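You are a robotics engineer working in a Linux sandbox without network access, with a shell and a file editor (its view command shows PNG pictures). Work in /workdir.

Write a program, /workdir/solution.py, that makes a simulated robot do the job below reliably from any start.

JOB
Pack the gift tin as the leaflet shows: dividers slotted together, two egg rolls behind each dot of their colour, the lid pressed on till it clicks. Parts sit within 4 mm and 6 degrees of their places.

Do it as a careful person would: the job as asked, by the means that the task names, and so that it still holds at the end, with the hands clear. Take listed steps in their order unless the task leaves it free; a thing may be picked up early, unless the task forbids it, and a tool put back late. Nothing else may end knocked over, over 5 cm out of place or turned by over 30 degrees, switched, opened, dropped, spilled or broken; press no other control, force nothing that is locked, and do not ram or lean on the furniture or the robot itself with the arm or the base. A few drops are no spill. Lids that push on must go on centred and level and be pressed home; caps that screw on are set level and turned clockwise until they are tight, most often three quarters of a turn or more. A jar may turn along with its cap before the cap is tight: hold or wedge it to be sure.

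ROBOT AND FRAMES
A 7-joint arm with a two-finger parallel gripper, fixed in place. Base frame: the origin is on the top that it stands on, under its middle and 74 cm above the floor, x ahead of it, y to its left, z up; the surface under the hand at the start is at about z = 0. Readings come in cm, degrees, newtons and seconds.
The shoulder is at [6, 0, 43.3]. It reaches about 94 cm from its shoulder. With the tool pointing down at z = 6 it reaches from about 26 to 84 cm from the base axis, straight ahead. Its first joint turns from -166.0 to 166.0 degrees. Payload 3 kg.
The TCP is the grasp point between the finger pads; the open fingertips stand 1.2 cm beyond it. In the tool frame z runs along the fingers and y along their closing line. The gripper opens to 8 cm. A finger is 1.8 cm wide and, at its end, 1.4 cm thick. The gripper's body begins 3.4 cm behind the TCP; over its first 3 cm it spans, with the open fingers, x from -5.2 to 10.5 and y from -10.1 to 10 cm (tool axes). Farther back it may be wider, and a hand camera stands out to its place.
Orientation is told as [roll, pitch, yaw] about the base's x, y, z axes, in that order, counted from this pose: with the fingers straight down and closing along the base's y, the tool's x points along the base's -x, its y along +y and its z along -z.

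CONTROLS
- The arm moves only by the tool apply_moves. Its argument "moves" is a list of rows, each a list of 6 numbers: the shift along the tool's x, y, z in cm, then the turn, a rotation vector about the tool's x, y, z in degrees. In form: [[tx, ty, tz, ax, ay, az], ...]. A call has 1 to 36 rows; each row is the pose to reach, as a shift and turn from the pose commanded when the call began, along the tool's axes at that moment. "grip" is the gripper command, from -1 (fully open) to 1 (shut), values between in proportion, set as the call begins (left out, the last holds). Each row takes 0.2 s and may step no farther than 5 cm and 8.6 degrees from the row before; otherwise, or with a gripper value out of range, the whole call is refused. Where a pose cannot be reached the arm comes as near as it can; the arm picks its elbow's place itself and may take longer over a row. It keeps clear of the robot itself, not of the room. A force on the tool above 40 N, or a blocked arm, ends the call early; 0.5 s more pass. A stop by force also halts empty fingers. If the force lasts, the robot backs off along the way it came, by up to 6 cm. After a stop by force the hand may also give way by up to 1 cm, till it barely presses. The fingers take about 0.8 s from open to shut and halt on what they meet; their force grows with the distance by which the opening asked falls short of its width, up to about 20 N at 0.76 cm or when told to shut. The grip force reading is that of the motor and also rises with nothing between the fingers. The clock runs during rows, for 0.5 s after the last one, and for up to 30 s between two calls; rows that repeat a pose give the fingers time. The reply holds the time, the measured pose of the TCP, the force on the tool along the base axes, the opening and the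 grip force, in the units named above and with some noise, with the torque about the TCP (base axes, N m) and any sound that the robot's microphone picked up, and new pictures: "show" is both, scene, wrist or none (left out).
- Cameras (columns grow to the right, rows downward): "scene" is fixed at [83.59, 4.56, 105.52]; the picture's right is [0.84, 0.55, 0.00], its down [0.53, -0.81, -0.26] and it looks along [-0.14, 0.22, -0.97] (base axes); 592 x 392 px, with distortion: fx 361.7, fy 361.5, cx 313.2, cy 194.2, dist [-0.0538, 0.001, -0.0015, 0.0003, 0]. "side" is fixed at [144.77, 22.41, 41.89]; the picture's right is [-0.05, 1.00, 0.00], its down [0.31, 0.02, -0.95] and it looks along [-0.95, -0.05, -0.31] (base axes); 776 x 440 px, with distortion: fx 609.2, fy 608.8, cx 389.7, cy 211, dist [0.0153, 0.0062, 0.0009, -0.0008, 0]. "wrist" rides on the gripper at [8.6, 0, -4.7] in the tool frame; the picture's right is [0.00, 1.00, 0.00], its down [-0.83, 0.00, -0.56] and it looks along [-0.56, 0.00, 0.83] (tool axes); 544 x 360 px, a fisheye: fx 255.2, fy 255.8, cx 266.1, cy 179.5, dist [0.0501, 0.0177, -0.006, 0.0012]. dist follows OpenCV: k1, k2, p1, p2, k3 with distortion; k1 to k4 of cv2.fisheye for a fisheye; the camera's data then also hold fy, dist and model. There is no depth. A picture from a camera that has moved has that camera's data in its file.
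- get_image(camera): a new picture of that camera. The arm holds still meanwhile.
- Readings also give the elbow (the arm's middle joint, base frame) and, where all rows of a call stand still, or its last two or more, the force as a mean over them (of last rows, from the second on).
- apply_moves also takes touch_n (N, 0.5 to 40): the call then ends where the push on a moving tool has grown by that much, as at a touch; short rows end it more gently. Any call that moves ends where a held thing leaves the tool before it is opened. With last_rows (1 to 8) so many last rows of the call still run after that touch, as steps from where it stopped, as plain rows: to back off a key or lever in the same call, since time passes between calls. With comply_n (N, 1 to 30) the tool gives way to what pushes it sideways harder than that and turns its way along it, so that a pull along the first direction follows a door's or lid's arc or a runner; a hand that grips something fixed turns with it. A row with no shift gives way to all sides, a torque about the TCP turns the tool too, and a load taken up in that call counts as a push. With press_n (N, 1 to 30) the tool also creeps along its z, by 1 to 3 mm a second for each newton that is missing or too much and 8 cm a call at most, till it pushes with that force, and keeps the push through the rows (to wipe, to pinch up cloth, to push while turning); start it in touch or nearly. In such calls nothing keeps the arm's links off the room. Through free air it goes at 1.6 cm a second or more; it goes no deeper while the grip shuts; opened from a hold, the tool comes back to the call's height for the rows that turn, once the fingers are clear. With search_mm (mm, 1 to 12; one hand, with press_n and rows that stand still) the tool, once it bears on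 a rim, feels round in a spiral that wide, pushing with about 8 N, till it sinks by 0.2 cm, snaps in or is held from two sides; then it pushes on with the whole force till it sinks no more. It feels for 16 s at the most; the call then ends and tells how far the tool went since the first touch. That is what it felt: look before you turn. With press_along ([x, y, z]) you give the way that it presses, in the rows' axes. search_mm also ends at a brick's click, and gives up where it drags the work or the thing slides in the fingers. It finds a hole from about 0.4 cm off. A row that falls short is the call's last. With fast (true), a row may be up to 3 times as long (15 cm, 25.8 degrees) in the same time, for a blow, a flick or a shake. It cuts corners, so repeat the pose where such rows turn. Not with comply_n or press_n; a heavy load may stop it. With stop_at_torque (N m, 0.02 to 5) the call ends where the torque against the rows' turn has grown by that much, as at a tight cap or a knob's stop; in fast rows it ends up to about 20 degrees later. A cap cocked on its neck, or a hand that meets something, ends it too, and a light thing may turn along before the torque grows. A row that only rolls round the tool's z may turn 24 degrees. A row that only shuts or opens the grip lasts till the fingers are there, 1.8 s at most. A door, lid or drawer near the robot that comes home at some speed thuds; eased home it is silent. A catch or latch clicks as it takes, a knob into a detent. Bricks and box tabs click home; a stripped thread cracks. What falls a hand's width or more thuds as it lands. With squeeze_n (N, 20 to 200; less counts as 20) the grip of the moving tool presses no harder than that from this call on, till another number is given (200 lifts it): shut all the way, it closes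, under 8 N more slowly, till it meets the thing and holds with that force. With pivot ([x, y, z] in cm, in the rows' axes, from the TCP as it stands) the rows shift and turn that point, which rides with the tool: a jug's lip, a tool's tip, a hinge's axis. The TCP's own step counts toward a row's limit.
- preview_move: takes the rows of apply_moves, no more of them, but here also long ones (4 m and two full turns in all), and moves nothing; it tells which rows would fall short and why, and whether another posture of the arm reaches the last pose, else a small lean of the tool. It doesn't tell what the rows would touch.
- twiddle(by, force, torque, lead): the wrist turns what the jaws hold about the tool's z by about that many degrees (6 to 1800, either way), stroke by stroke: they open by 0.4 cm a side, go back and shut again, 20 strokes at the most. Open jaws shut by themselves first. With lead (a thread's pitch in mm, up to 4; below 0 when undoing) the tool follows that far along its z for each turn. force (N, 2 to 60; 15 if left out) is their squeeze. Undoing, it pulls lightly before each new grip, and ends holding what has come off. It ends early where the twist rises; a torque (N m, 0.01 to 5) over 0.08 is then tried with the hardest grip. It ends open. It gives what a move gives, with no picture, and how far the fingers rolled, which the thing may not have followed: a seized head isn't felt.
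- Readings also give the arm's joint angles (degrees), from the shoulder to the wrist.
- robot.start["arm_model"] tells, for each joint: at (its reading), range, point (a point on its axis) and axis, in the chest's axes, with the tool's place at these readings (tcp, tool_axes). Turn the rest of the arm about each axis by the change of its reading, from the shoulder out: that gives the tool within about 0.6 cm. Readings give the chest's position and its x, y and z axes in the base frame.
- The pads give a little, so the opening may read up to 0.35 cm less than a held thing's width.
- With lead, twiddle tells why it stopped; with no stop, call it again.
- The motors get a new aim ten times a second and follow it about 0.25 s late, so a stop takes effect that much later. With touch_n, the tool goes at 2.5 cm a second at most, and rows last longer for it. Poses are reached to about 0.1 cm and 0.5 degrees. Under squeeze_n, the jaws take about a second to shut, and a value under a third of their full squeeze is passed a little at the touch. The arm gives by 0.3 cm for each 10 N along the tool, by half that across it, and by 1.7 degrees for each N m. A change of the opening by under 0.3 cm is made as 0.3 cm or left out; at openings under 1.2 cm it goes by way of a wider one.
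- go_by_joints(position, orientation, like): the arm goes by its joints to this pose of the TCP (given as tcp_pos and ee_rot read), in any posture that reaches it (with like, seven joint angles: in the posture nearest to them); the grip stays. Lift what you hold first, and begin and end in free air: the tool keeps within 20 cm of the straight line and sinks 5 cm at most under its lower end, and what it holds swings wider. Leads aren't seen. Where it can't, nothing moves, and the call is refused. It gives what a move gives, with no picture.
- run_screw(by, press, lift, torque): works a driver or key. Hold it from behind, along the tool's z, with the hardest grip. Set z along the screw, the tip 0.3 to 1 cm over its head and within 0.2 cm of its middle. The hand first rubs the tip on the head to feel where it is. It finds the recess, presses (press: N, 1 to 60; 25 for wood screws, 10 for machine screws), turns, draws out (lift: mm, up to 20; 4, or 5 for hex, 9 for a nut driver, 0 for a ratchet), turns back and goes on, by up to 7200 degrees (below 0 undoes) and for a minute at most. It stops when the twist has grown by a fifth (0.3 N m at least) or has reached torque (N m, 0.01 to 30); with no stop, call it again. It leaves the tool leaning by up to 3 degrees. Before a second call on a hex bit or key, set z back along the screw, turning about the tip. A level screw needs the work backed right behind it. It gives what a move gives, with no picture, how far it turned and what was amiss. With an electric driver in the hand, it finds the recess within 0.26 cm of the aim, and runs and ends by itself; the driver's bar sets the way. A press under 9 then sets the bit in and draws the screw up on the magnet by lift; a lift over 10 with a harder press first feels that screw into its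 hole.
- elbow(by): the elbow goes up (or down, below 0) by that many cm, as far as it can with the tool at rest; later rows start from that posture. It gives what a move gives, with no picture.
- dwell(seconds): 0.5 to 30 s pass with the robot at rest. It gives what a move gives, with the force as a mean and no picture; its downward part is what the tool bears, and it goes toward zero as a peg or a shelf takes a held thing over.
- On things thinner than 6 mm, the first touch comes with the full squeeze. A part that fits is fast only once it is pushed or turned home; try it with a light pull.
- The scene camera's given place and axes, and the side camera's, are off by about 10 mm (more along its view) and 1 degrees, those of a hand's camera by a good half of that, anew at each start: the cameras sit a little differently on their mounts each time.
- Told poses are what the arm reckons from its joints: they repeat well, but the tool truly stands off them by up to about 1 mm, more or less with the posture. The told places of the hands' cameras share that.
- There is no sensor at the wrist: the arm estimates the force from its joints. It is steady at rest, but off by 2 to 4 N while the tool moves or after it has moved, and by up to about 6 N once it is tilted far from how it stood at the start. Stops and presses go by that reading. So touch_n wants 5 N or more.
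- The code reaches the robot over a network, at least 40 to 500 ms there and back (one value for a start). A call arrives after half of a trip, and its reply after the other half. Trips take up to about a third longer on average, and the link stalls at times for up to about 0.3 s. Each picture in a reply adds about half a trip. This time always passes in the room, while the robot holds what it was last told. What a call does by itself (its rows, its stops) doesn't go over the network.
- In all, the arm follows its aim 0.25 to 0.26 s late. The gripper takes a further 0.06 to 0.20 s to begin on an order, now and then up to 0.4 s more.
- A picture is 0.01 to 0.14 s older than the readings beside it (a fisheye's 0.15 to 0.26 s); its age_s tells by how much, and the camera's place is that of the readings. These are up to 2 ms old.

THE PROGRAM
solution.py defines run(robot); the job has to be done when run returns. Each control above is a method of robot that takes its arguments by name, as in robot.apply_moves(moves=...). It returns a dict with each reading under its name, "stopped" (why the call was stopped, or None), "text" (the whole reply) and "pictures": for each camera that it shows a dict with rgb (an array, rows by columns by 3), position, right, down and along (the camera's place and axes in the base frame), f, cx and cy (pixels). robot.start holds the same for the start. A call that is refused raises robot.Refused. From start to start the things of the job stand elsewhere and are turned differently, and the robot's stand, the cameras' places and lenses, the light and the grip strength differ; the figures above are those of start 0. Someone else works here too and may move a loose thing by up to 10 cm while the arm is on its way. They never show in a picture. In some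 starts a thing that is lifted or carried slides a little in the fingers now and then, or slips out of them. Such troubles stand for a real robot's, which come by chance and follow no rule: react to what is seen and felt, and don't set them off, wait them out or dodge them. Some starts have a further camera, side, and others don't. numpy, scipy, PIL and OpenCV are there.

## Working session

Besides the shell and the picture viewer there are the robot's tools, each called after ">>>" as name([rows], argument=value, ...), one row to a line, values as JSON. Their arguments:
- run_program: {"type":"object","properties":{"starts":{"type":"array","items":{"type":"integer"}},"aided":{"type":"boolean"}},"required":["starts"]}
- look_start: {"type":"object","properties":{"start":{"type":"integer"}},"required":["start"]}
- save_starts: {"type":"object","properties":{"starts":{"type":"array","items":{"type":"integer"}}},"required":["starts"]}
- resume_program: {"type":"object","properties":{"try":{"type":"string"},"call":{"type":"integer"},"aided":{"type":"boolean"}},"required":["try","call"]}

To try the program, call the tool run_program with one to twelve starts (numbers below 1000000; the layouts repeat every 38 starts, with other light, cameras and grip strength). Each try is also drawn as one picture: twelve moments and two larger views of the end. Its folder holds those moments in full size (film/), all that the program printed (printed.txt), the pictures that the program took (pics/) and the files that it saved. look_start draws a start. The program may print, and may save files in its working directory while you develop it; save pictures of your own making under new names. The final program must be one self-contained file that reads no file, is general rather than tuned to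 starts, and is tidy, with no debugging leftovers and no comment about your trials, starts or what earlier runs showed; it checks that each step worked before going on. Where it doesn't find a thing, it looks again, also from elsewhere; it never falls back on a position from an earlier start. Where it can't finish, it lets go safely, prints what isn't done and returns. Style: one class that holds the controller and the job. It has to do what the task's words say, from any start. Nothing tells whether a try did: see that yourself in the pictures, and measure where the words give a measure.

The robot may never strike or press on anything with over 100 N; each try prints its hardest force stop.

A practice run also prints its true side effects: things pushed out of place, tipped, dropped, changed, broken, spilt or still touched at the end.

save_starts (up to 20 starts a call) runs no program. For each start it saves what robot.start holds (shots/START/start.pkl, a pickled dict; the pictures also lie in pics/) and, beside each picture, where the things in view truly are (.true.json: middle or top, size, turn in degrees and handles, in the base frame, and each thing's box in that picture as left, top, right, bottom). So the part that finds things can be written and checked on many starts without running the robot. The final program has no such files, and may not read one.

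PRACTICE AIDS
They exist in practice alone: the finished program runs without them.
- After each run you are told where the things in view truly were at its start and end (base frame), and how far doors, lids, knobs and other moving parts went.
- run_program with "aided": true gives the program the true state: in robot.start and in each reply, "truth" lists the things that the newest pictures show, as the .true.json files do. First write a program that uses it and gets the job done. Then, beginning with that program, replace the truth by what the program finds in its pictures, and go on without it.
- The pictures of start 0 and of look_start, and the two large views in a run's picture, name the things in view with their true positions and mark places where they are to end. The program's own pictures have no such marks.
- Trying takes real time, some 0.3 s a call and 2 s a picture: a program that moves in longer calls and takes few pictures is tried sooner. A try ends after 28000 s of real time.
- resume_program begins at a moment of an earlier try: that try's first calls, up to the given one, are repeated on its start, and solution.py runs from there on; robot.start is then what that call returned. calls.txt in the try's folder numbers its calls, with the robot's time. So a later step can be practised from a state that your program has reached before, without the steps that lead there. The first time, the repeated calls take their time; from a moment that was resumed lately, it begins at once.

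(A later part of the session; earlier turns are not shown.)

View /workdir/v/m0.png

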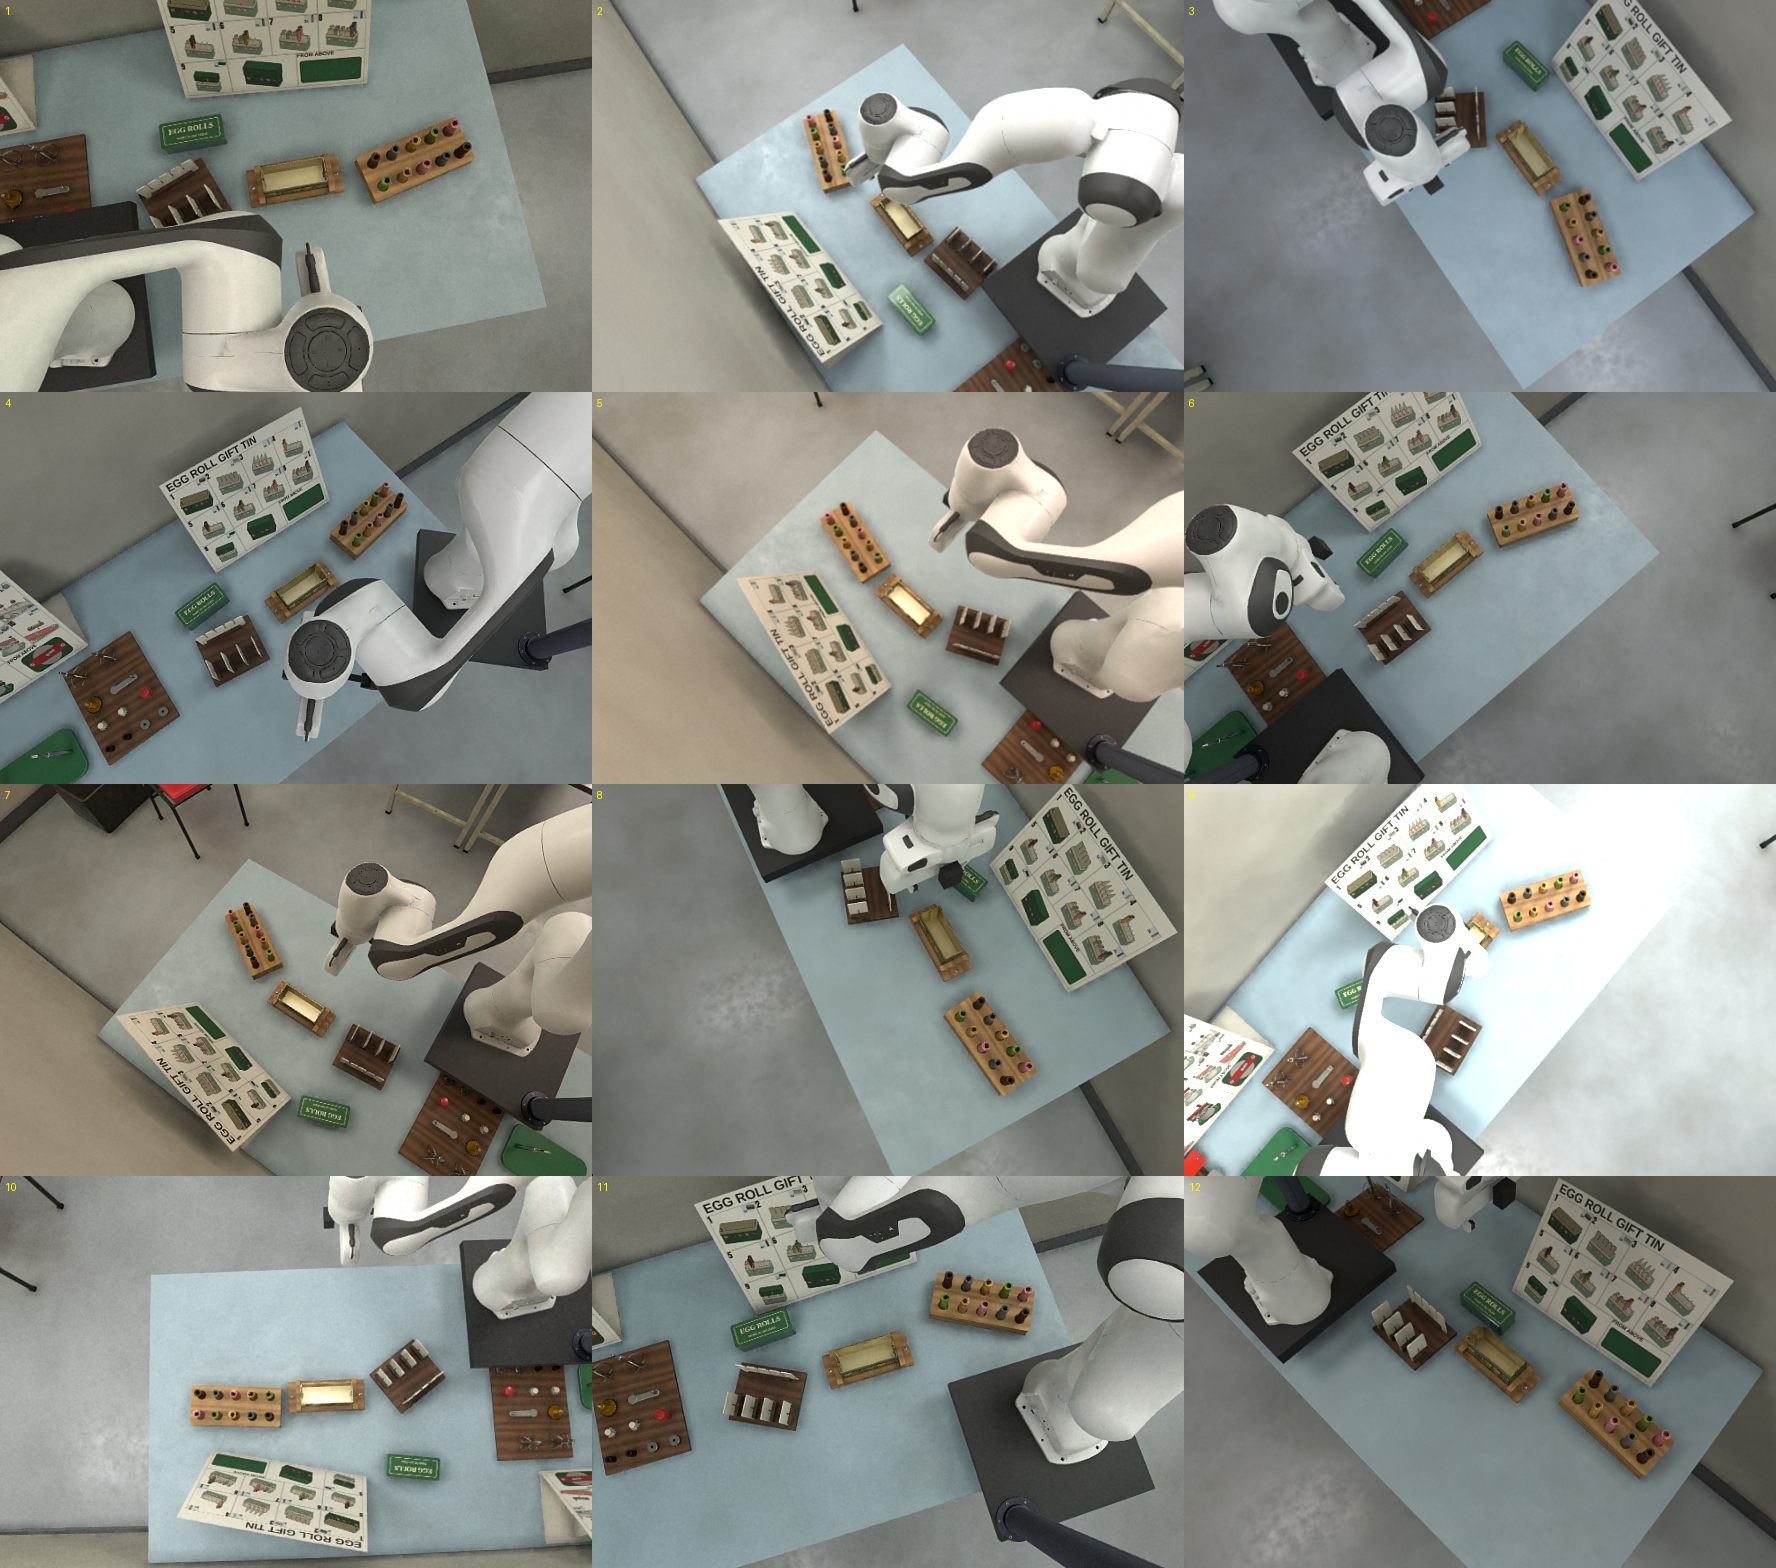

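View /workdir/v/m1.png

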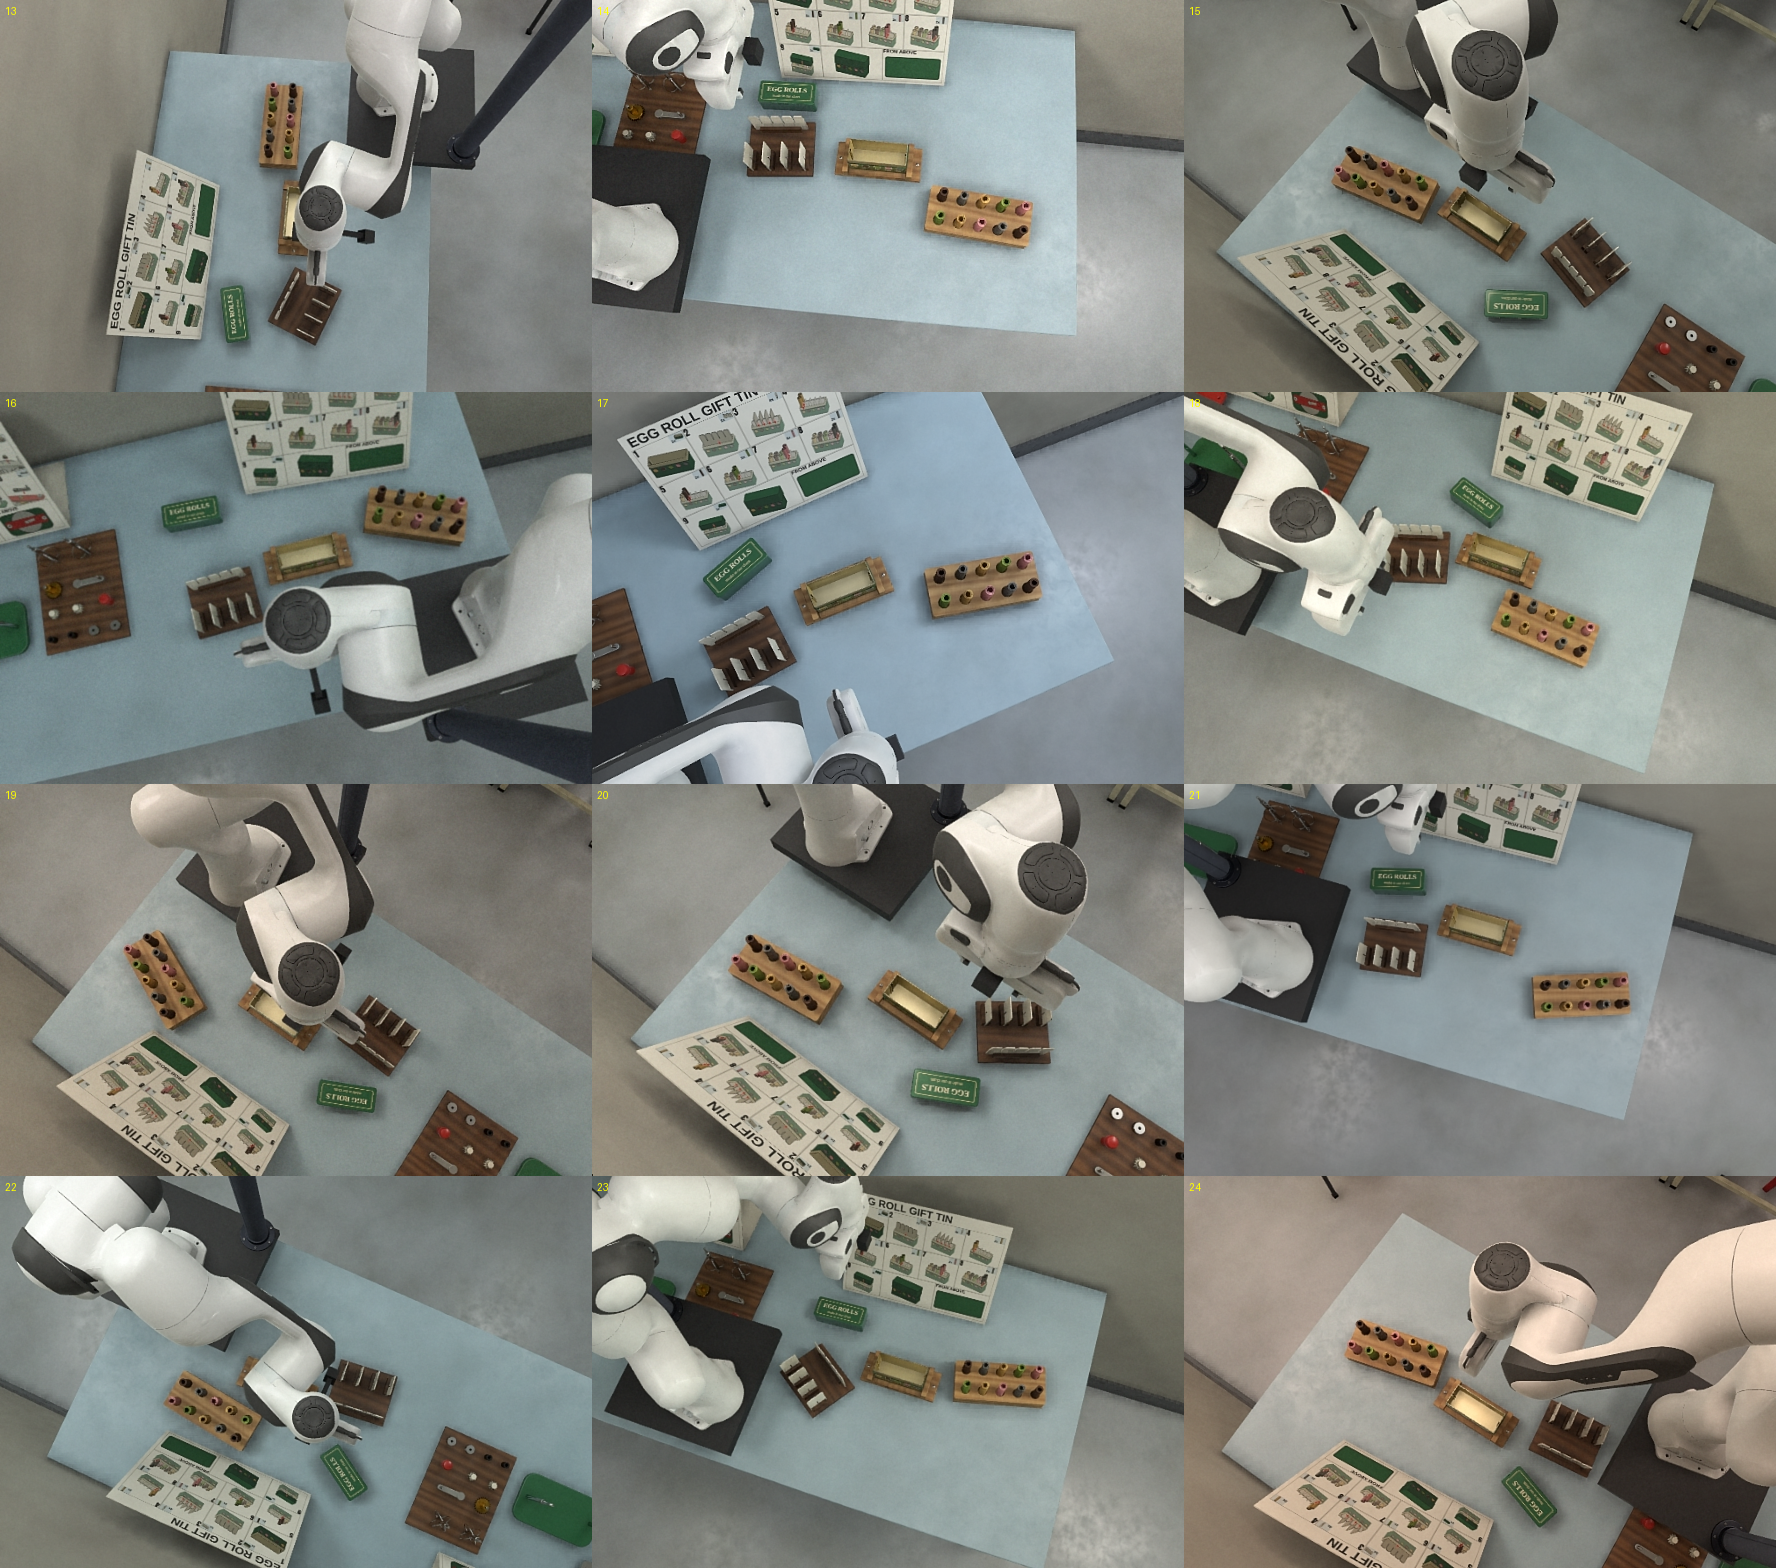

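>>> look_start(start=4)

```text
clock: 0.0
tcp_pos: [38.28, 33.93, 33.67]
ee_rot: [0.0, 0.0, 0.1]
force: [0.0, 0.0, 0.0]
torque: [0.0, 0.0, 0.0]
grip_width: 8.0
gripper_force: 0.0
joint angles: [43.2, -5.9, 3.2, 140.7, 0.5, 45.2, 46.0]
elbow: [9.29, 3.7, 75.6]
chest position: [-0.01, 0.0, 43.29]
chest axes: [[1.0, 0.0, 0.0], [0.0, 1.0, 0.0], [0.0, 0.0, 1.0]]
pictures: runs/003_start4/pics/000_scene.png, runs/003_start4/pics/000_wrist.png, runs/003_start4/pics/000_side.png
```

```bash
cd /workdir; python3 -c "
from PIL import Image
W=Image.new('RGB',(1320,832))
W.paste(Image.open('runs/003_start4/pics/000_scene.png'),(0,0))
W.paste(Image.open('runs/003_start4/pics/000_wrist.png'),(776,400))
W.paste(Image.open('runs/003_start4/pics/000_side.png'),(0,392))
W.save('v/a.png')
from PIL import ImageDraw
W=Image.new('RGB',(544*3,360*4))
for i,s in enumerate([2,6,7,8,9,11,12,13,14,15,19,22]):
    im=Image.open(f'shots/{s}/pics/000_wrist.png').convert('RGB'); ImageDraw.Draw(im).text((5,5),str(s),fill=(255,255,0))
    W.paste(im,((i%3)*544,(i//3)*360))
W.save('v/b.png')
"
```

```text
(no output)
```

View /workdir/v/a.png

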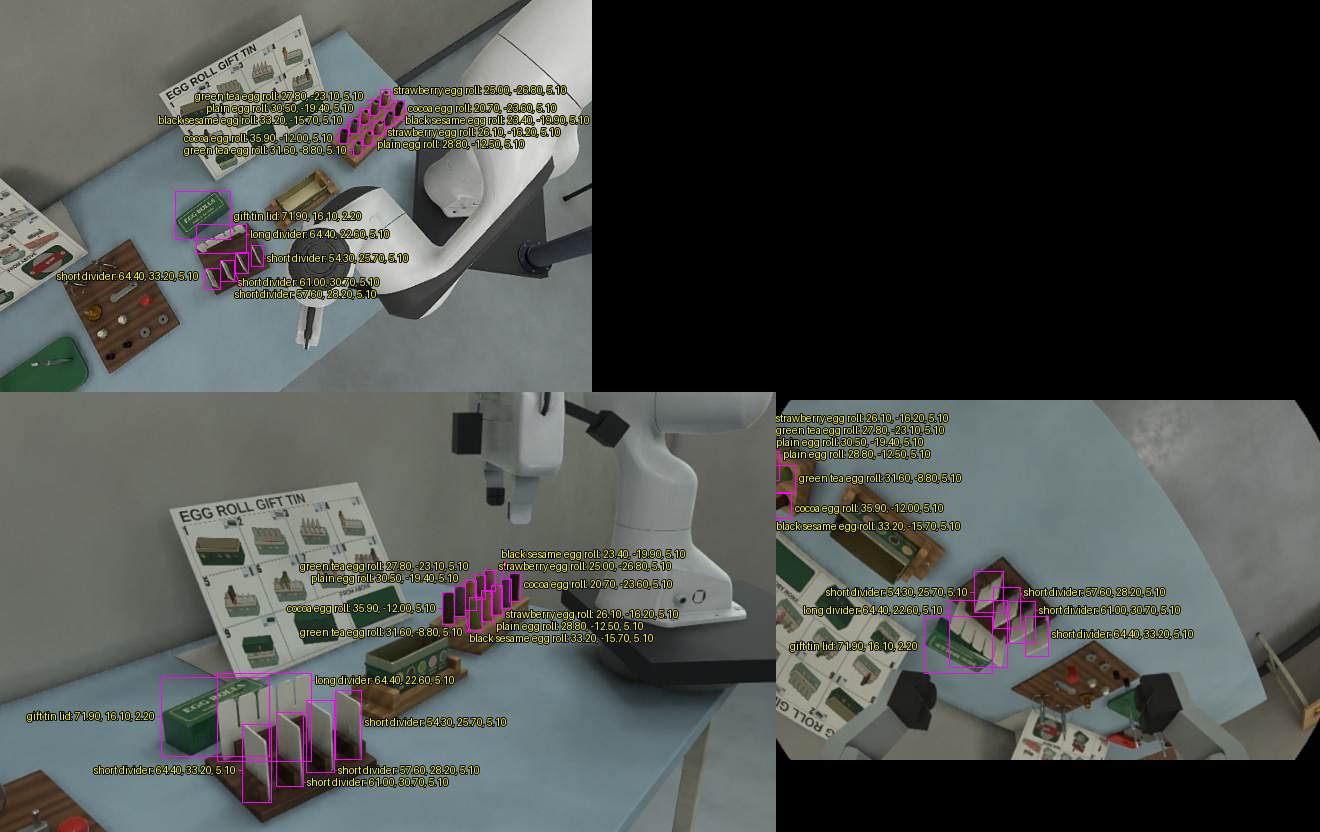

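View /workdir/v/b.png

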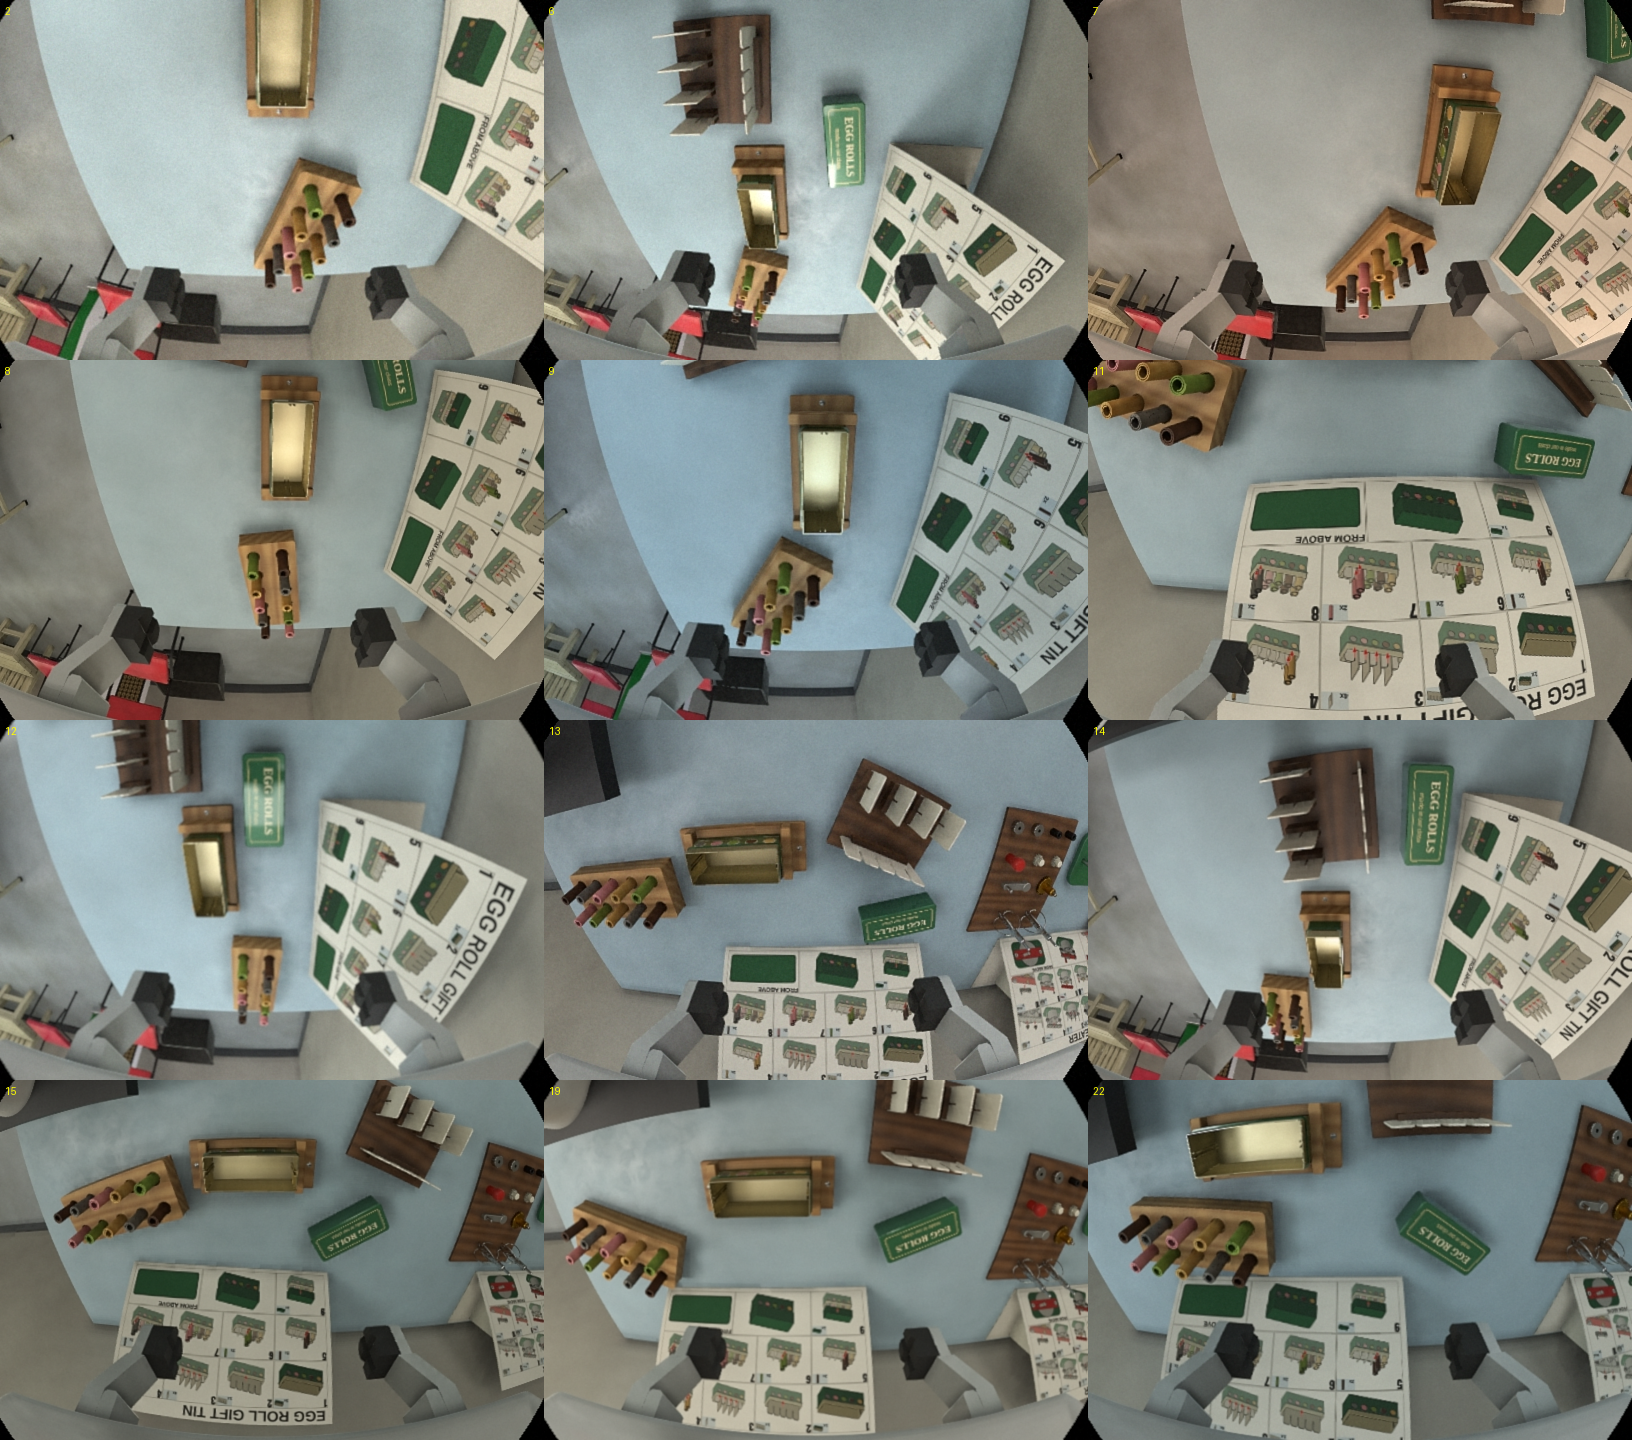

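```bash
cd /workdir; cat > tru.py <<'E'
import json,pickle,numpy as np
def truth(s):
    T={}
    for c in ['scene','side','wrist']:
        for t in json.load(open(f'/workdir/shots/{s}/pics/000_{c}.true.json'))['things']:
            T[(t['name'],tuple(t['centre']))]=t
    return list(T.values())
def start(s): return pickle.load(open(f'/workdir/shots/{s}/start.pkl','rb'))
E
python3 - <<'E'
from tru import *
for s in range(38):
    T=truth(s); d=start(s)
    sh=np.array(d['arm_model']['point'][0][:2])
    r=lambda t:np.hypot(*(np.array(t['centre'][:2])-sh))
    S=[t for t in T if t['name']=='short divider'];R=[t for t in T if 'roll' in t['name']];L=[t for t in T if t['name']=='long divider'];D=[t for t in T if 'lid' in t['name']]
    n=min(S,key=r); a=np.degrees(np.arctan2(n['centre'][1]-sh[1],n['centre'][0]-sh[0]))
    print(s,sh,d['chest position'],'short',np.sort([r(t) for t in S]).round(0),n['centre'][:2],'az %.0f normal %.0f'%(a,n['yaw']-90),'long %.0f lid %.0f'%(r(L[0]),r(D[0])),'rolls',np.sort([r(t) for t in R]).round(1)[[0,-4,-3,-2,-1]])
T=truth(0)
for s in (0,4,11):
    T=truth(s);R=[t for t in T if 'roll' in t['name']]
    P=np.array([t['centre'][:2] for t in R]);c=P.mean(0);u,sv,vt=np.linalg.svd(P-c);ax=vt[0]
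    g=[t for t in R if 'straw' in t['name']]
    if (np.mean([t['centre'][:2] for t in g],0)-c)@ax<0: ax=-ax
    ay=np.array([-ax[1],ax[0]])
    print(sorted([(round((p-c)@ay,1),round((p-c)@ax,2),t['name'][:5]) for p,t in zip(P,R)],key=lambda q:(q[0]>0,q[1])))
E
```

```text
0 [6. 0.] [-0.0, -0.01, 43.31] short [26. 27. 29. 31.] [23.9, 19.1] az 47 normal -33 long 36 lid 41 rolls [70.5 80.3 82.2 83.1 86.1]
1 [6. 0.] [-0.0, 0.01, 43.3] short [20. 24. 28. 32.] [18.7, 15.8] az 51 normal 22 long 30 lid 42 rolls [62.7 76.5 76.8 81.1 81.4]
2 [6. 0.] [-0.02, 0.01, 43.3] short [20. 23. 26. 30.] [17.3, 16.3] az 55 normal 9 long 30 lid 43 rolls [65.7 76.1 79.3 79.4 82.8]
3 [6. 0.] [0.0, -0.0, 43.3] short [27. 28. 30. 33.] [26.1, 17.7] az 41 normal -32 long 37 lid 49 rolls [68.7 80.1 83.1 84.1 86.9]
4 [6. 0.] [-0.01, 0.0, 43.29] short [55. 59. 63. 67.] [54.3, 25.7] az 28 normal -143 long 63 lid 68 rolls [25.8 31.4 31.8 32.2 32.9]
5 [6. 0.] [0.01, 0.01, 43.31] short [19. 23. 27. 31.] [22.7, 8.5] az 27 normal 25 long 27 lid 43 rolls [60.4 72.7 75.1 76.9 79.2]
6 [6. 0.] [0.01, -0.01, 43.3] short [26. 29. 33. 36.] [24.1, 19.1] az 47 normal -2 long 37 lid 54 rolls [68.7 79.9 83.  83.9 86.8]
7 [6. 0.] [-0.0, 0.0, 43.31] short [29. 32. 35. 38.] [22.5, 24.1] az 56 normal 5 long 40 lid 54 rolls [66.5 76.7 80.1 80.2 83.6]
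8 [6. 0.] [0.01, 0.01, 43.29] short [17. 20. 23. 26.] [19.7, 9.5] az 35 normal -17 long 27 lid 46 rolls [64.7 78.4 79.1 82.9 83.7]
9 [6. 0.] [-0.0, 0.0, 43.29] short [21. 25. 29. 33.] [24.6, 9.7] az 28 normal 10 long 30 lid 45 rolls [66.1 76.3 79.2 79.5 82.8]
10 [6. 0.] [0.0, 0.01, 43.29] short [26. 31. 35. 39.] [27.4, 15.5] az 36 normal 37 long 34 lid 53 rolls [67.6 80.1 82.4 84.4 86.5]
11 [6. 0.] [-0.0, 0.0, 43.29] short [60. 64. 68. 72.] [19.5, 58.0] az 77 normal -116 long 64 lid 69 rolls [19.2 28.7 31.8 32.  35.2]
12 [6. 0.] [-0.0, -0.0, 43.3] short [19. 22. 26. 29.] [20.8, 11.2] az 37 normal -2 long 29 lid 44 rolls [67.7 80.3 82.5 84.5 86.7]
13 [6. 0.] [-0.01, -0.01, 43.29] short [57. 61. 65. 69.] [17.0, 56.1] az 79 normal -112 long 62 lid 73 rolls [24.7 31.7 31.9 33.8 36.1]
14 [6. 0.] [0.0, 0.0, 43.3] short [29. 32. 35. 39.] [22.9, 23.7] az 55 normal 5 long 40 lid 47 rolls [63.6 76.9 78.3 81.4 82.7]
15 [6. 0.] [-0.01, 0.0, 43.31] short [58. 62. 66. 71.] [15.3, 57.4] az 81 normal -107 long 64 lid 63 rolls [25.8 31.3 31.9 33.1 34.9]
16 [6. 0.] [-0.0, -0.0, 43.31] short [54. 58. 62. 66.] [17.8, 52.3] az 77 normal -87 long 62 lid 73 rolls [18.8 28.4 31.4 31.7 34.9]
17 [6. 0.] [0.01, -0.01, 43.3] short [25. 28. 32. 36.] [23.4, 17.8] az 46 normal 7 long 35 lid 48 rolls [67.7 80.4 82.4 84.7 86.7]
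18 [6. 0.] [-0.01, 0.0, 43.3] short [36. 40. 44. 48.] [38.1, 15.5] az 26 normal 18 long 44 lid 61 rolls [65.3 78.8 80.  83.3 84.4]
19 [6. 0.] [-0.0, -0.01, 43.31] short [45. 49. 53. 58.] [13.1, 44.5] az 81 normal -92 long 53 lid 59 rolls [26.4 32.3 33.2 34.8 36.9]
20 [6. 0.] [0.0, 0.01, 43.31] short [53. 55. 58. 62.] [19.3, 50.8] az 75 normal -56 long 63 lid 61 rolls [30.3 35.8 36.1 37.1 38.6]
21 [6. 0.] [0.0, 0.01, 43.29] short [18. 22. 26. 30.] [22.1, 6.9] az 23 normal 9 long 27 lid 34 rolls [63.2 76.9 77.6 81.5 82.2]
22 [6. 0.] [0.01, -0.01, 43.3] short [52. 56. 60. 64.] [6.5, 51.8] az 89 normal -84 long 60 lid 67 rolls [25.4 36.4 39.4 40.5 43.1]
23 [6. 0.] [0.0, 0.01, 43.28] short [20. 21. 23. 25.] [19.4, 14.6] az 47 normal -35 long 30 lid 39 rolls [63.7 77.4 78.2 82.  82.7]
24 [6. 0.] [0.01, 0.01, 43.29] short [17. 20. 24. 28.] [18.8, 10.8] az 40 normal 6 long 27 lid 38 rolls [60.9 74.7 74.9 79.2 79.5]
25 [6. 0.] [-0.0, 0.01, 43.31] short [21. 24. 28. 31.] [19.2, 16.7] az 52 normal 5 long 32 lid 47 rolls [62.8 75.6 77.6 80.  81.9]
26 [6. 0.] [0.02, 0.0, 43.31] short [27. 31. 35. 39.] [23.5, 20.6] az 50 normal 21 long 37 lid 46 rolls [62.4 76.  77.  80.6 81.5]
27 [6. 0.] [-0.01, 0.01, 43.3] short [30. 34. 38. 42.] [33.7, 12.2] az 24 normal -132 long 40 lid 45 rolls [26.1 38.2 40.6 42.5 44.7]
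28 [6. 0.] [0.0, 0.01, 43.3] short [22. 25. 29. 32.] [17.4, 19.2] az 59 normal 12 long 33 lid 46 rolls [65.4 75.5 78.5 78.7 82. ]
29 [6. 0.] [0.0, -0.01, 43.28] short [14. 17. 21. 25.] [18.7, -4.6] az -20 normal -53 long 24 lid 37 rolls [65.8 79.6 79.7 84.2 84.3]
30 [6. 0.] [0.0, -0.0, 43.32] short [15. 18. 22. 25.] [17.4, 9.4] az 40 normal -5 long 25 lid 35 rolls [63.  72.7 75.  75.7 78.8]
31 [6. 0.] [0.01, -0.01, 43.29] short [18. 20. 22. 24.] [18.1, 13.6] az 48 normal -30 long 28 lid 40 rolls [66.1 78.3 80.7 82.5 84.8]
32 [6. 0.] [-0.0, -0.0, 43.31] short [26. 29. 32. 36.] [22.4, 19.9] az 51 normal 7 long 36 lid 48 rolls [66.9 80.2 81.7 84.6 86.1]
33 [6. 0.] [0.01, 0.02, 43.29] short [24. 28. 32. 35.] [22.2, 17.6] az 47 normal 18 long 34 lid 42 rolls [51.2 64.  66.  68.3 70.2]
34 [6. 0.] [0.01, 0.01, 43.3] short [19. 22. 25. 28.] [25.2, 1.2] az 4 normal -52 long 30 lid 35 rolls [55.4 69.  70.1 73.6 74.5]
35 [6. 0.] [-0.01, -0.01, 43.3] short [54. 58. 62. 66.] [16.4, 52.8] az 79 normal -96 long 61 lid 60 rolls [20.9 26.5 27.2 28.8 30.9]
36 [6. 0.] [0.01, -0.01, 43.32] short [56. 60. 64. 67.] [21.8, 54.2] az 74 normal -72 long 66 lid 65 rolls [23.2 31.2 32.1 33.4 36.2]
37 [6. 0.] [-0.01, -0.0, 43.31] short [24. 27. 30. 33.] [19.3, 20.0] az 56 normal 3 long 35 lid 42 rolls [66.9 80.3 81.7 84.9 86.1]
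[(np.float64(-2.7), np.float64(-9.18), 'green'), (np.float64(-2.7), np.float64(-4.63), 'plain'), (np.float64(-2.7), np.float64(-0.0), 'straw'), (np.float64(-2.7), np.float64(4.6), 'black'), (np.float64(-2.7), np.float64(9.24), 'cocoa'), (np.float64(2.7), np.float64(-9.22), 'cocoa'), (np.float64(2.7), np.float64(-4.61), 'black'), (np.float64(2.7), np.float64(0.02), 'plain'), (np.float64(2.7), np.float64(4.62), 'green'), (np.float64(2.7), np.float64(9.17), 'straw')]
[(np.float64(-2.7), np.float64(-9.21), 'green'), (np.float64(-2.7), np.float64(-4.57), 'plain'), (np.float64(-2.7), np.float64(0.01), 'straw'), (np.float64(-2.7), np.float64(4.59), 'black'), (np.float64(-2.7), np.float64(9.18), 'cocoa'), (np.float64(2.7), np.float64(-9.18), 'cocoa'), (np.float64(2.7), np.float64(-4.59), 'black'), (np.float64(2.7), np.float64(-0.01), 'plain'), (np.float64(2.7), np.float64(4.57), 'green'), (np.float64(2.7), np.float64(9.21), 'straw')]
[(np.float64(-2.7), np.float64(-9.21), 'green'), (np.float64(-2.7), np.float64(-4.6), 'plain'), (np.float64(-2.7), np.float64(0.05), 'straw'), (np.float64(-2.7), np.float64(4.57), 'black'), (np.float64(-2.7), np.float64(9.17), 'cocoa'), (np.float64(2.7), np.float64(-9.23), 'cocoa'), (np.float64(2.7), np.float64(-4.62), 'black'), (np.float64(2.7), np.float64(0.03), 'plain'), (np.float64(2.7), np.float64(4.64), 'green'), (np.float64(2.6), np.float64(9.2), 'straw')]
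```

```bash
cd /workdir; cat > geo.py <<'E'
import numpy as np, cv2
from scipy.spatial.transform import Rotation as Rot
R0=np.diag([-1.,1,-1])
def rot(v): return Rot.from_rotvec(np.radians(v)).as_matrix()
def rz(a): return rot([0,0,a])
def camRt(p): return np.array([p['right'],p['down'],p['along']]).T, np.array(p['position'],float)
def proj(p,P,R=None,t=None):
    if R is None: R,t=camRt(p)
    Q=(np.asarray(P,float)-t)@R; k=p['dist']
    if p['model']=='fisheye':
        r=np.hypot(Q[...,0],Q[...,1])+1e-12; th=np.arctan2(r,Q[...,2]); t2=th*th
        s=th*(1+t2*(k[0]+t2*(k[1]+t2*(k[2]+t2*k[3]))))/r; x=Q[...,0]*s; y=Q[...,1]*s
    else:
        a=Q[...,0]/Q[...,2]; b=Q[...,1]/Q[...,2]; r2=a*a+b*b; s=1+r2*(k[0]+r2*(k[1]+r2*k[4]))
        x=a*s+2*k[2]*a*b+k[3]*(r2+2*a*a); y=b*s+k[2]*(r2+2*b*b)+2*k[3]*a*b
    return np.stack([p['f']*x+p['cx'],p['fy']*y+p['cy']],-1)
def ray(p,uv,R=None):
    if R is None: R,_=camRt(p)
    uv=np.asarray(uv,float).reshape(-1,1,2); K=np.array([[p['f'],0,p['cx']],[0,p['fy'],p['cy']],[0,0,1]])
    if p['model']=='fisheye': n=cv2.fisheye.undistortPoints(uv,K,np.array(p['dist'],float))
    else: n=cv2.undistortPoints(uv,K,np.array(p['dist'],float))
    d=np.c_[n[:,0],np.ones(len(n))]@R.T
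    return d/np.linalg.norm(d,axis=1,keepdims=True)
def back(p,uv,z):
    d=ray(p,uv); t=np.array(p['position']); return t+d*((z-t[2])/d[:,2:3])
E
python3 - <<'E'
from geo import *; from tru import *
p=start(0)['pictures']['scene']
print(back(p,[[268,168],[235,160],[290,196],[302,177],[249,141]],3))
print('plate',back(p,[[154,110],[125,172]],10), 'pole',back(p,[[66,68]],10))
print('leaflet',back(p,[[271,130],[398,168]],0))
p=start(10)['pictures']['scene']
print('plate',back(p,[[461,66],[470,190]],10), 'pole',back(p,[[585,167]],10))
p=start(13)['pictures']['scene']
print('plate',back(p,[[349,47],[347,168],[475,168],[474,49]],10), 'pole',back(p,[[462,153]],10))
p=start(11)['pictures']['scene']
print('plate',back(p,[[356,204],[407,386],[562,313]],10), 'pole',back(p,[[422,340]],10))
E
cat > solution.py <<'E'
import numpy as np, pickle
from scipy.spatial.transform import Rotation as Rot
R0=np.diag([-1.,1,-1])
def rot(v): return Rot.from_rotvec(np.radians(v)).as_matrix()
def rz(a): return rot([0,0,a])
class X:
    def __init__(s,robot):
        s.r=robot; s.st=robot.start; s.sync(); s.log=[]
    def sync(s):
        s.p=np.array(s.st['tcp_pos'],float); s.R=Rot.from_euler('xyz',s.st['ee_rot'],degrees=True).as_matrix()@R0
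    def rows(s,p,R,step=4.5,ang=8):
        d=s.R.T@(np.array(p)-s.p); w=np.degrees(Rot.from_matrix(s.R.T@R).as_rotvec())
        n=int(max(1,np.ceil(np.linalg.norm(d)/step),np.ceil(np.linalg.norm(w)/ang)))
        return [list(np.r_[d,w]*(i+1)/n) for i in range(n)]
    def go(s,p,R,**k):
        rows=s.rows(p,R); rows+= [rows[-1]]*2
        s.st=s.r.apply_moves(moves=rows,**k); s.p=np.array(p,float); s.R=R
        print('go',np.round(p,2),s.st['tcp_pos'],s.st['ee_rot'],s.st['stopped'],s.st['joint angles'])
        if s.st['stopped']: s.sync()
    def shot(s,name,cams=('wrist',)):
        for c in cams:
            r=s.r.get_image(camera=c); r['name']=name; r['st']={k:v for k,v in s.st.items() if k!='pictures'}; s.log.append(r)
        return r
def run(robot):
    x=X(robot)
    tin=np.array([55.3,23.5,0])
    r=robot.preview_move(moves=x.rows([89.2,22,9],R0,100,100)); print(r)
    r=robot.preview_move(moves=x.rows([89.2,22,9],rz(15)@rot([0,-30,0])@R0,100,100)); print(r)
    r=robot.preview_move(moves=x.rows([19,-4.6,9],R0,100,100)); print(r)
    def look(name,target,yaw,h,tilt=0,ahead=0):
        R=rz(yaw)@rot([0,-tilt,0])@R0
        c=np.array([8.6,0,-4.7]); a=R@np.array([-.56,0,.83])
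        cam=np.array(target,float)-a*h
        x.go(cam-R@c,R); return x.shot(name)
    x.go([55,20,30],R0); print(x.st['text']); r=x.shot('top',('wrist','side')); print({k:v for k,v in r.items() if k not in('pictures','st')})
    t=tin+[0,0,5]
    look('tin',t,0,20); look('tin',t,45,20); look('tin',t,90,20); look('tin',t,90,17,10); x.shot('hand',('side',)); look('tin',t,135,20);look('tin',t,90,22,-30)
    look('tin',t,0,20,-30);look('tin',t,-45,20);look('tin',t,-70,22,-10)
    x.go([55,20,30],R0)
    x.go([55,25,30],rz(70)@R0)
    x.go([60,36,26],rz(70)@rot([0,-10,0])@R0); x.shot('leaf')
    x.go([55,20,30],rz(30)@R0)
    d=[31.5,19,6]
    look('div',d,57,22); look('div',d,57,22,-25); look('div',d,10,24,-25);look('div',d,100,22,-10);look('div',d,147,22,-10)
    x.go([35,30,30],rz(90)@R0)
    d=[25.5,36,4]
    look('lid',d,90,20,-10); look('lid',d,135,20,-10); look('lid',d,45,22,-20)
    x.go([55,20,30],R0)
    d=[78,25,8]
    look('roll',d,0,22); look('roll',d,30,20);look('roll',d,-30,20)
    x.go([55,20,30],R0)
    pickle.dump(x.log,open('log.pkl','wb'))
E
```

```text
[[52.73489216 26.93887321  3.        ]
 [42.90329985 23.55942948  3.        ]
 [63.12783027 23.37701543  3.        ]
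 [62.82860765 30.16807297  3.        ]
 [42.81688982 30.89646141  3.        ]]
plate [[16.03438428 21.72336815 10.        ]
 [21.55525686  2.25425273 10.        ]] pole [[-17.53572036  17.70916757  10.        ]]
leaflet [[45.27474773 38.55780102  0.        ]
 [85.39677161 49.60020399  0.        ]]
plate [[ 14.9277242  -14.30948862  10.        ]
 [ 15.42138662  19.82214907  10.        ]] pole [[-15.77576392  14.66743479  10.        ]]
plate [[ 16.5784194  -12.20759566  10.        ]
 [ 14.65030999  23.70652122  10.        ]
 [-19.06454206  20.73696784  10.        ]
 [-18.76503196 -14.86325443  10.        ]] pole [[-15.570195    16.82806211  10.        ]]
plate [[ 13.95891146  21.72819653  10.        ]
 [-25.53126861  23.35835484  10.        ]
 [-21.7239216  -13.42337245  10.        ]] pole [[-17.70179082  17.3659095   10.        ]]
```

>>> run_program(starts=[0], aided=true)

```text
start 0: the program ran to its end; ended at 68 s after 55 calls; force stops 0; side effects: none; picture: runs/004_start0/film.png
truly, at the start (base frame, cm): long divider middle [33.8, 22.7, 5.1], turned -33.0 degrees; short divider middle [23.9, 19.1, 5.1], turned 57.0 degrees; short divider middle [27.4, 16.8, 5.1], turned 57.0 degrees; short divider middle [30.9, 14.4, 5.1], turned 57.0 degrees; short divider middle [34.4, 12.1, 5.1], turned 57.0 degrees; plain egg roll middle [81.6, 27.1, 5.1], turned -124.0 degrees; plain egg roll middle [74.7, 25.1, 5.1], turned -77.0 degrees; cocoa egg roll middle [86.3, 17.5, 5.1], turned -30.0 degrees; cocoa egg roll middle [73.9, 32.2, 5.1], turned 17.0 degrees; green tea egg roll middle [70.9, 27.6, 5.1], turned 64.0 degrees; green tea egg roll middle [85.4, 24.5, 5.1], turned 111.0 degrees; strawberry egg roll middle [78.6, 22.6, 5.1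], turned 158.0 degrees; strawberry egg roll middle [89.2, 22.0, 5.1], turned -155.0 degrees; black sesame egg roll middle [77.7, 29.6, 5.1], turned -108.0 degrees; black sesame egg roll middle [82.4, 20.0, 5.1], turned -61.0 degrees; gift tin lid middle [25.5, 36.0, 2.2], turned 0.0 degrees
truly, at the end (base frame, cm): long divider middle [33.8, 22.7, 5.1], turned -33.0 degrees; short divider middle [23.9, 19.1, 5.1], turned 57.0 degrees; short divider middle [27.4, 16.8, 5.1], turned 57.0 degrees; short divider middle [30.9, 14.4, 5.1], turned 57.0 degrees; short divider middle [34.4, 12.1, 5.1], turned 57.0 degrees; plain egg roll middle [81.6, 27.1, 5.1], turned -124.0 degrees; plain egg roll middle [74.7, 25.1, 5.1], turned -77.0 degrees; cocoa egg roll middle [86.3, 17.5, 5.1], turned -30.0 degrees; cocoa egg roll middle [73.9, 32.2, 5.1], turned 17.0 degrees; green tea egg roll middle [70.9, 27.6, 5.1], turned 64.0 degrees; green tea egg roll middle [85.4, 24.5, 5.1], turned 111.0 degrees; strawberry egg roll middle [78.6, 22.6, 5.1], turned 158.0 degrees; strawberry egg roll middle [89.2, 22.0, 5.1], turned -155.0 degrees; black sesame egg roll middle [77.7, 29.6, 5.1], turned -108.0 degrees; black sesame egg roll middle [82.4, 20.0, 5.1], turned -61.0 degrees; gift tin lid middle [25.5, 36.0, 2.2], turned 0.0 degrees
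, 21.6, 16.92] [0.1, 0.1, 134.9] None [2.6, 28.4, 19.0, 125.0, -18.7, 29.2, -99.0]
go [55.3  27.06 18.6 ] [55.29, 27.09, 18.62] [-0.2, 30.0, 89.9] None [34.9, 32.7, 0.4, 109.5, -28.6, 59.5, -35.2]
go [59.   23.5  16.61] [58.97, 23.54, 16.61] [-0.1, 30.2, 0.0] None [23.8, 42.8, -3.5, 93.6, 13.1, 72.8, 13.5]
go [53.46 25.34 16.9 ] [53.43, 25.34, 16.91] [0.1, 0.2, -45.1] None [44.1, 25.7, -14.6, 128.9, 14.6, 26.7, 62.9]
go [54.85 24.73 19.  ] [54.86, 24.79, 19.02] [-0.1, 10.0, -70.1] None [38.6, 23.8, -12.4, 126.8, 29.1, 31.9, 72.4]
go [55 20 30] [54.98, 19.97, 29.97] [0.1, 0.2, 0.0] None [34.0, 7.5, -11.9, 130.4, 2.5, 42.4, 20.4]
go [55 25 30] [55.02, 24.99, 29.98] [0.1, 0.0, 70.0] None [30.3, 10.4, -3.3, 126.1, 0.9, 43.5, -43.7]
go [60 36 26] [59.96, 35.97, 26.01] [0.1, -10.2, 70.0] None [33.6, 26.1, -0.7, 111.4, 11.3, 34.9, -45.9]
go [55 20 30] [54.98, 20.01, 30.05] [0.1, 0.0, 30.2] None [35.0, 7.4, -12.9, 130.4, 2.7, 42.3, -9.9]
go [29.47 15.88 19.56] [29.45, 15.92, 19.56] [-0.1, -0.1, 57.1] None [82.3, -15.0, -63.0, 173.7, -46.3, 18.6, 7.7]
go [32.78 20.98 19.86] [32.71, 20.99, 19.87] [0.3, 25.0, 57.1] None [108.7, 13.4, -65.0, 150.5, 8.0, 48.5, -22.0]
go [33.51 19.36 21.84] [33.45, 19.35, 21.83] [-0.2, 24.9, 9.9] None [109.0, 5.9, -76.2, 151.4, 18.5, 52.4, 7.1]
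go [31.73 17.71 20.  ] [31.67, 17.75, 20.08] [0.1, 10.2, 99.9] None [99.9, -13.5, -70.9, 165.6, -46.8, 31.4, -27.0]
go [32.6  18.29 20.  ] [32.59, 18.3, 20.05] [0.0, 10.0, 147.2] None [97.2, -11.6, -71.4, 166.8, -60.4, 22.6, -64.0]
go [35 30 30] [35.0, 30.01, 30.01] [0.2, -0.1, 90.2] None [103.1, -18.1, -59.4, 150.8, -23.7, 41.2, -26.9]
go [25.5  35.51 16.17] [25.48, 35.5, 16.17] [-0.2, 9.8, 89.9] None [113.3, 20.6, -45.2, 148.0, 23.2, 28.5, -42.6]
go [25.85 35.65 16.17] [25.8, 35.7, 16.22] [0.1, 10.0, 135.1] None [109.0, 18.1, -41.1, 151.6, 8.3, 19.0, -74.2]
go [26.31 36.81 18.01] [26.27, 36.83, 18.12] [-0.1, 19.9, 45.2] None [113.2, 25.8, -51.2, 136.9, 32.8, 51.9, -10.0]
go [55 20 30] [55.0, 19.99, 30.04] [0.1, 0.0, 0.0] None [94.1, 24.7, -73.3, 128.9, 32.5, 48.3, -0.6]
go [74.28 25.   21.56] [74.21, 25.03, 21.54] [0.1, 0.0, 0.0] None [53.4, 58.2, -47.2, 79.4, 45.2, 61.9, -1.6]
go [75.75 23.7  19.9 ] [75.72, 23.7, 19.9] [0.0, 0.1, 29.8] None [47.2, 58.8, -41.1, 75.9, 40.4, 60.2, -29.9]
go [75.75 26.3  19.9 ] [75.75, 26.3, 19.86] [0.0, -0.1, -29.9] None [52.1, 64.3, -48.9, 72.0, 48.7, 64.5, 29.5]
go [55 20 30] [55.0, 19.97, 30.05] [0.0, 0.2, 0.0] None [93.0, 23.5, -72.1, 128.8, 30.8, 48.1, 0.6]
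```

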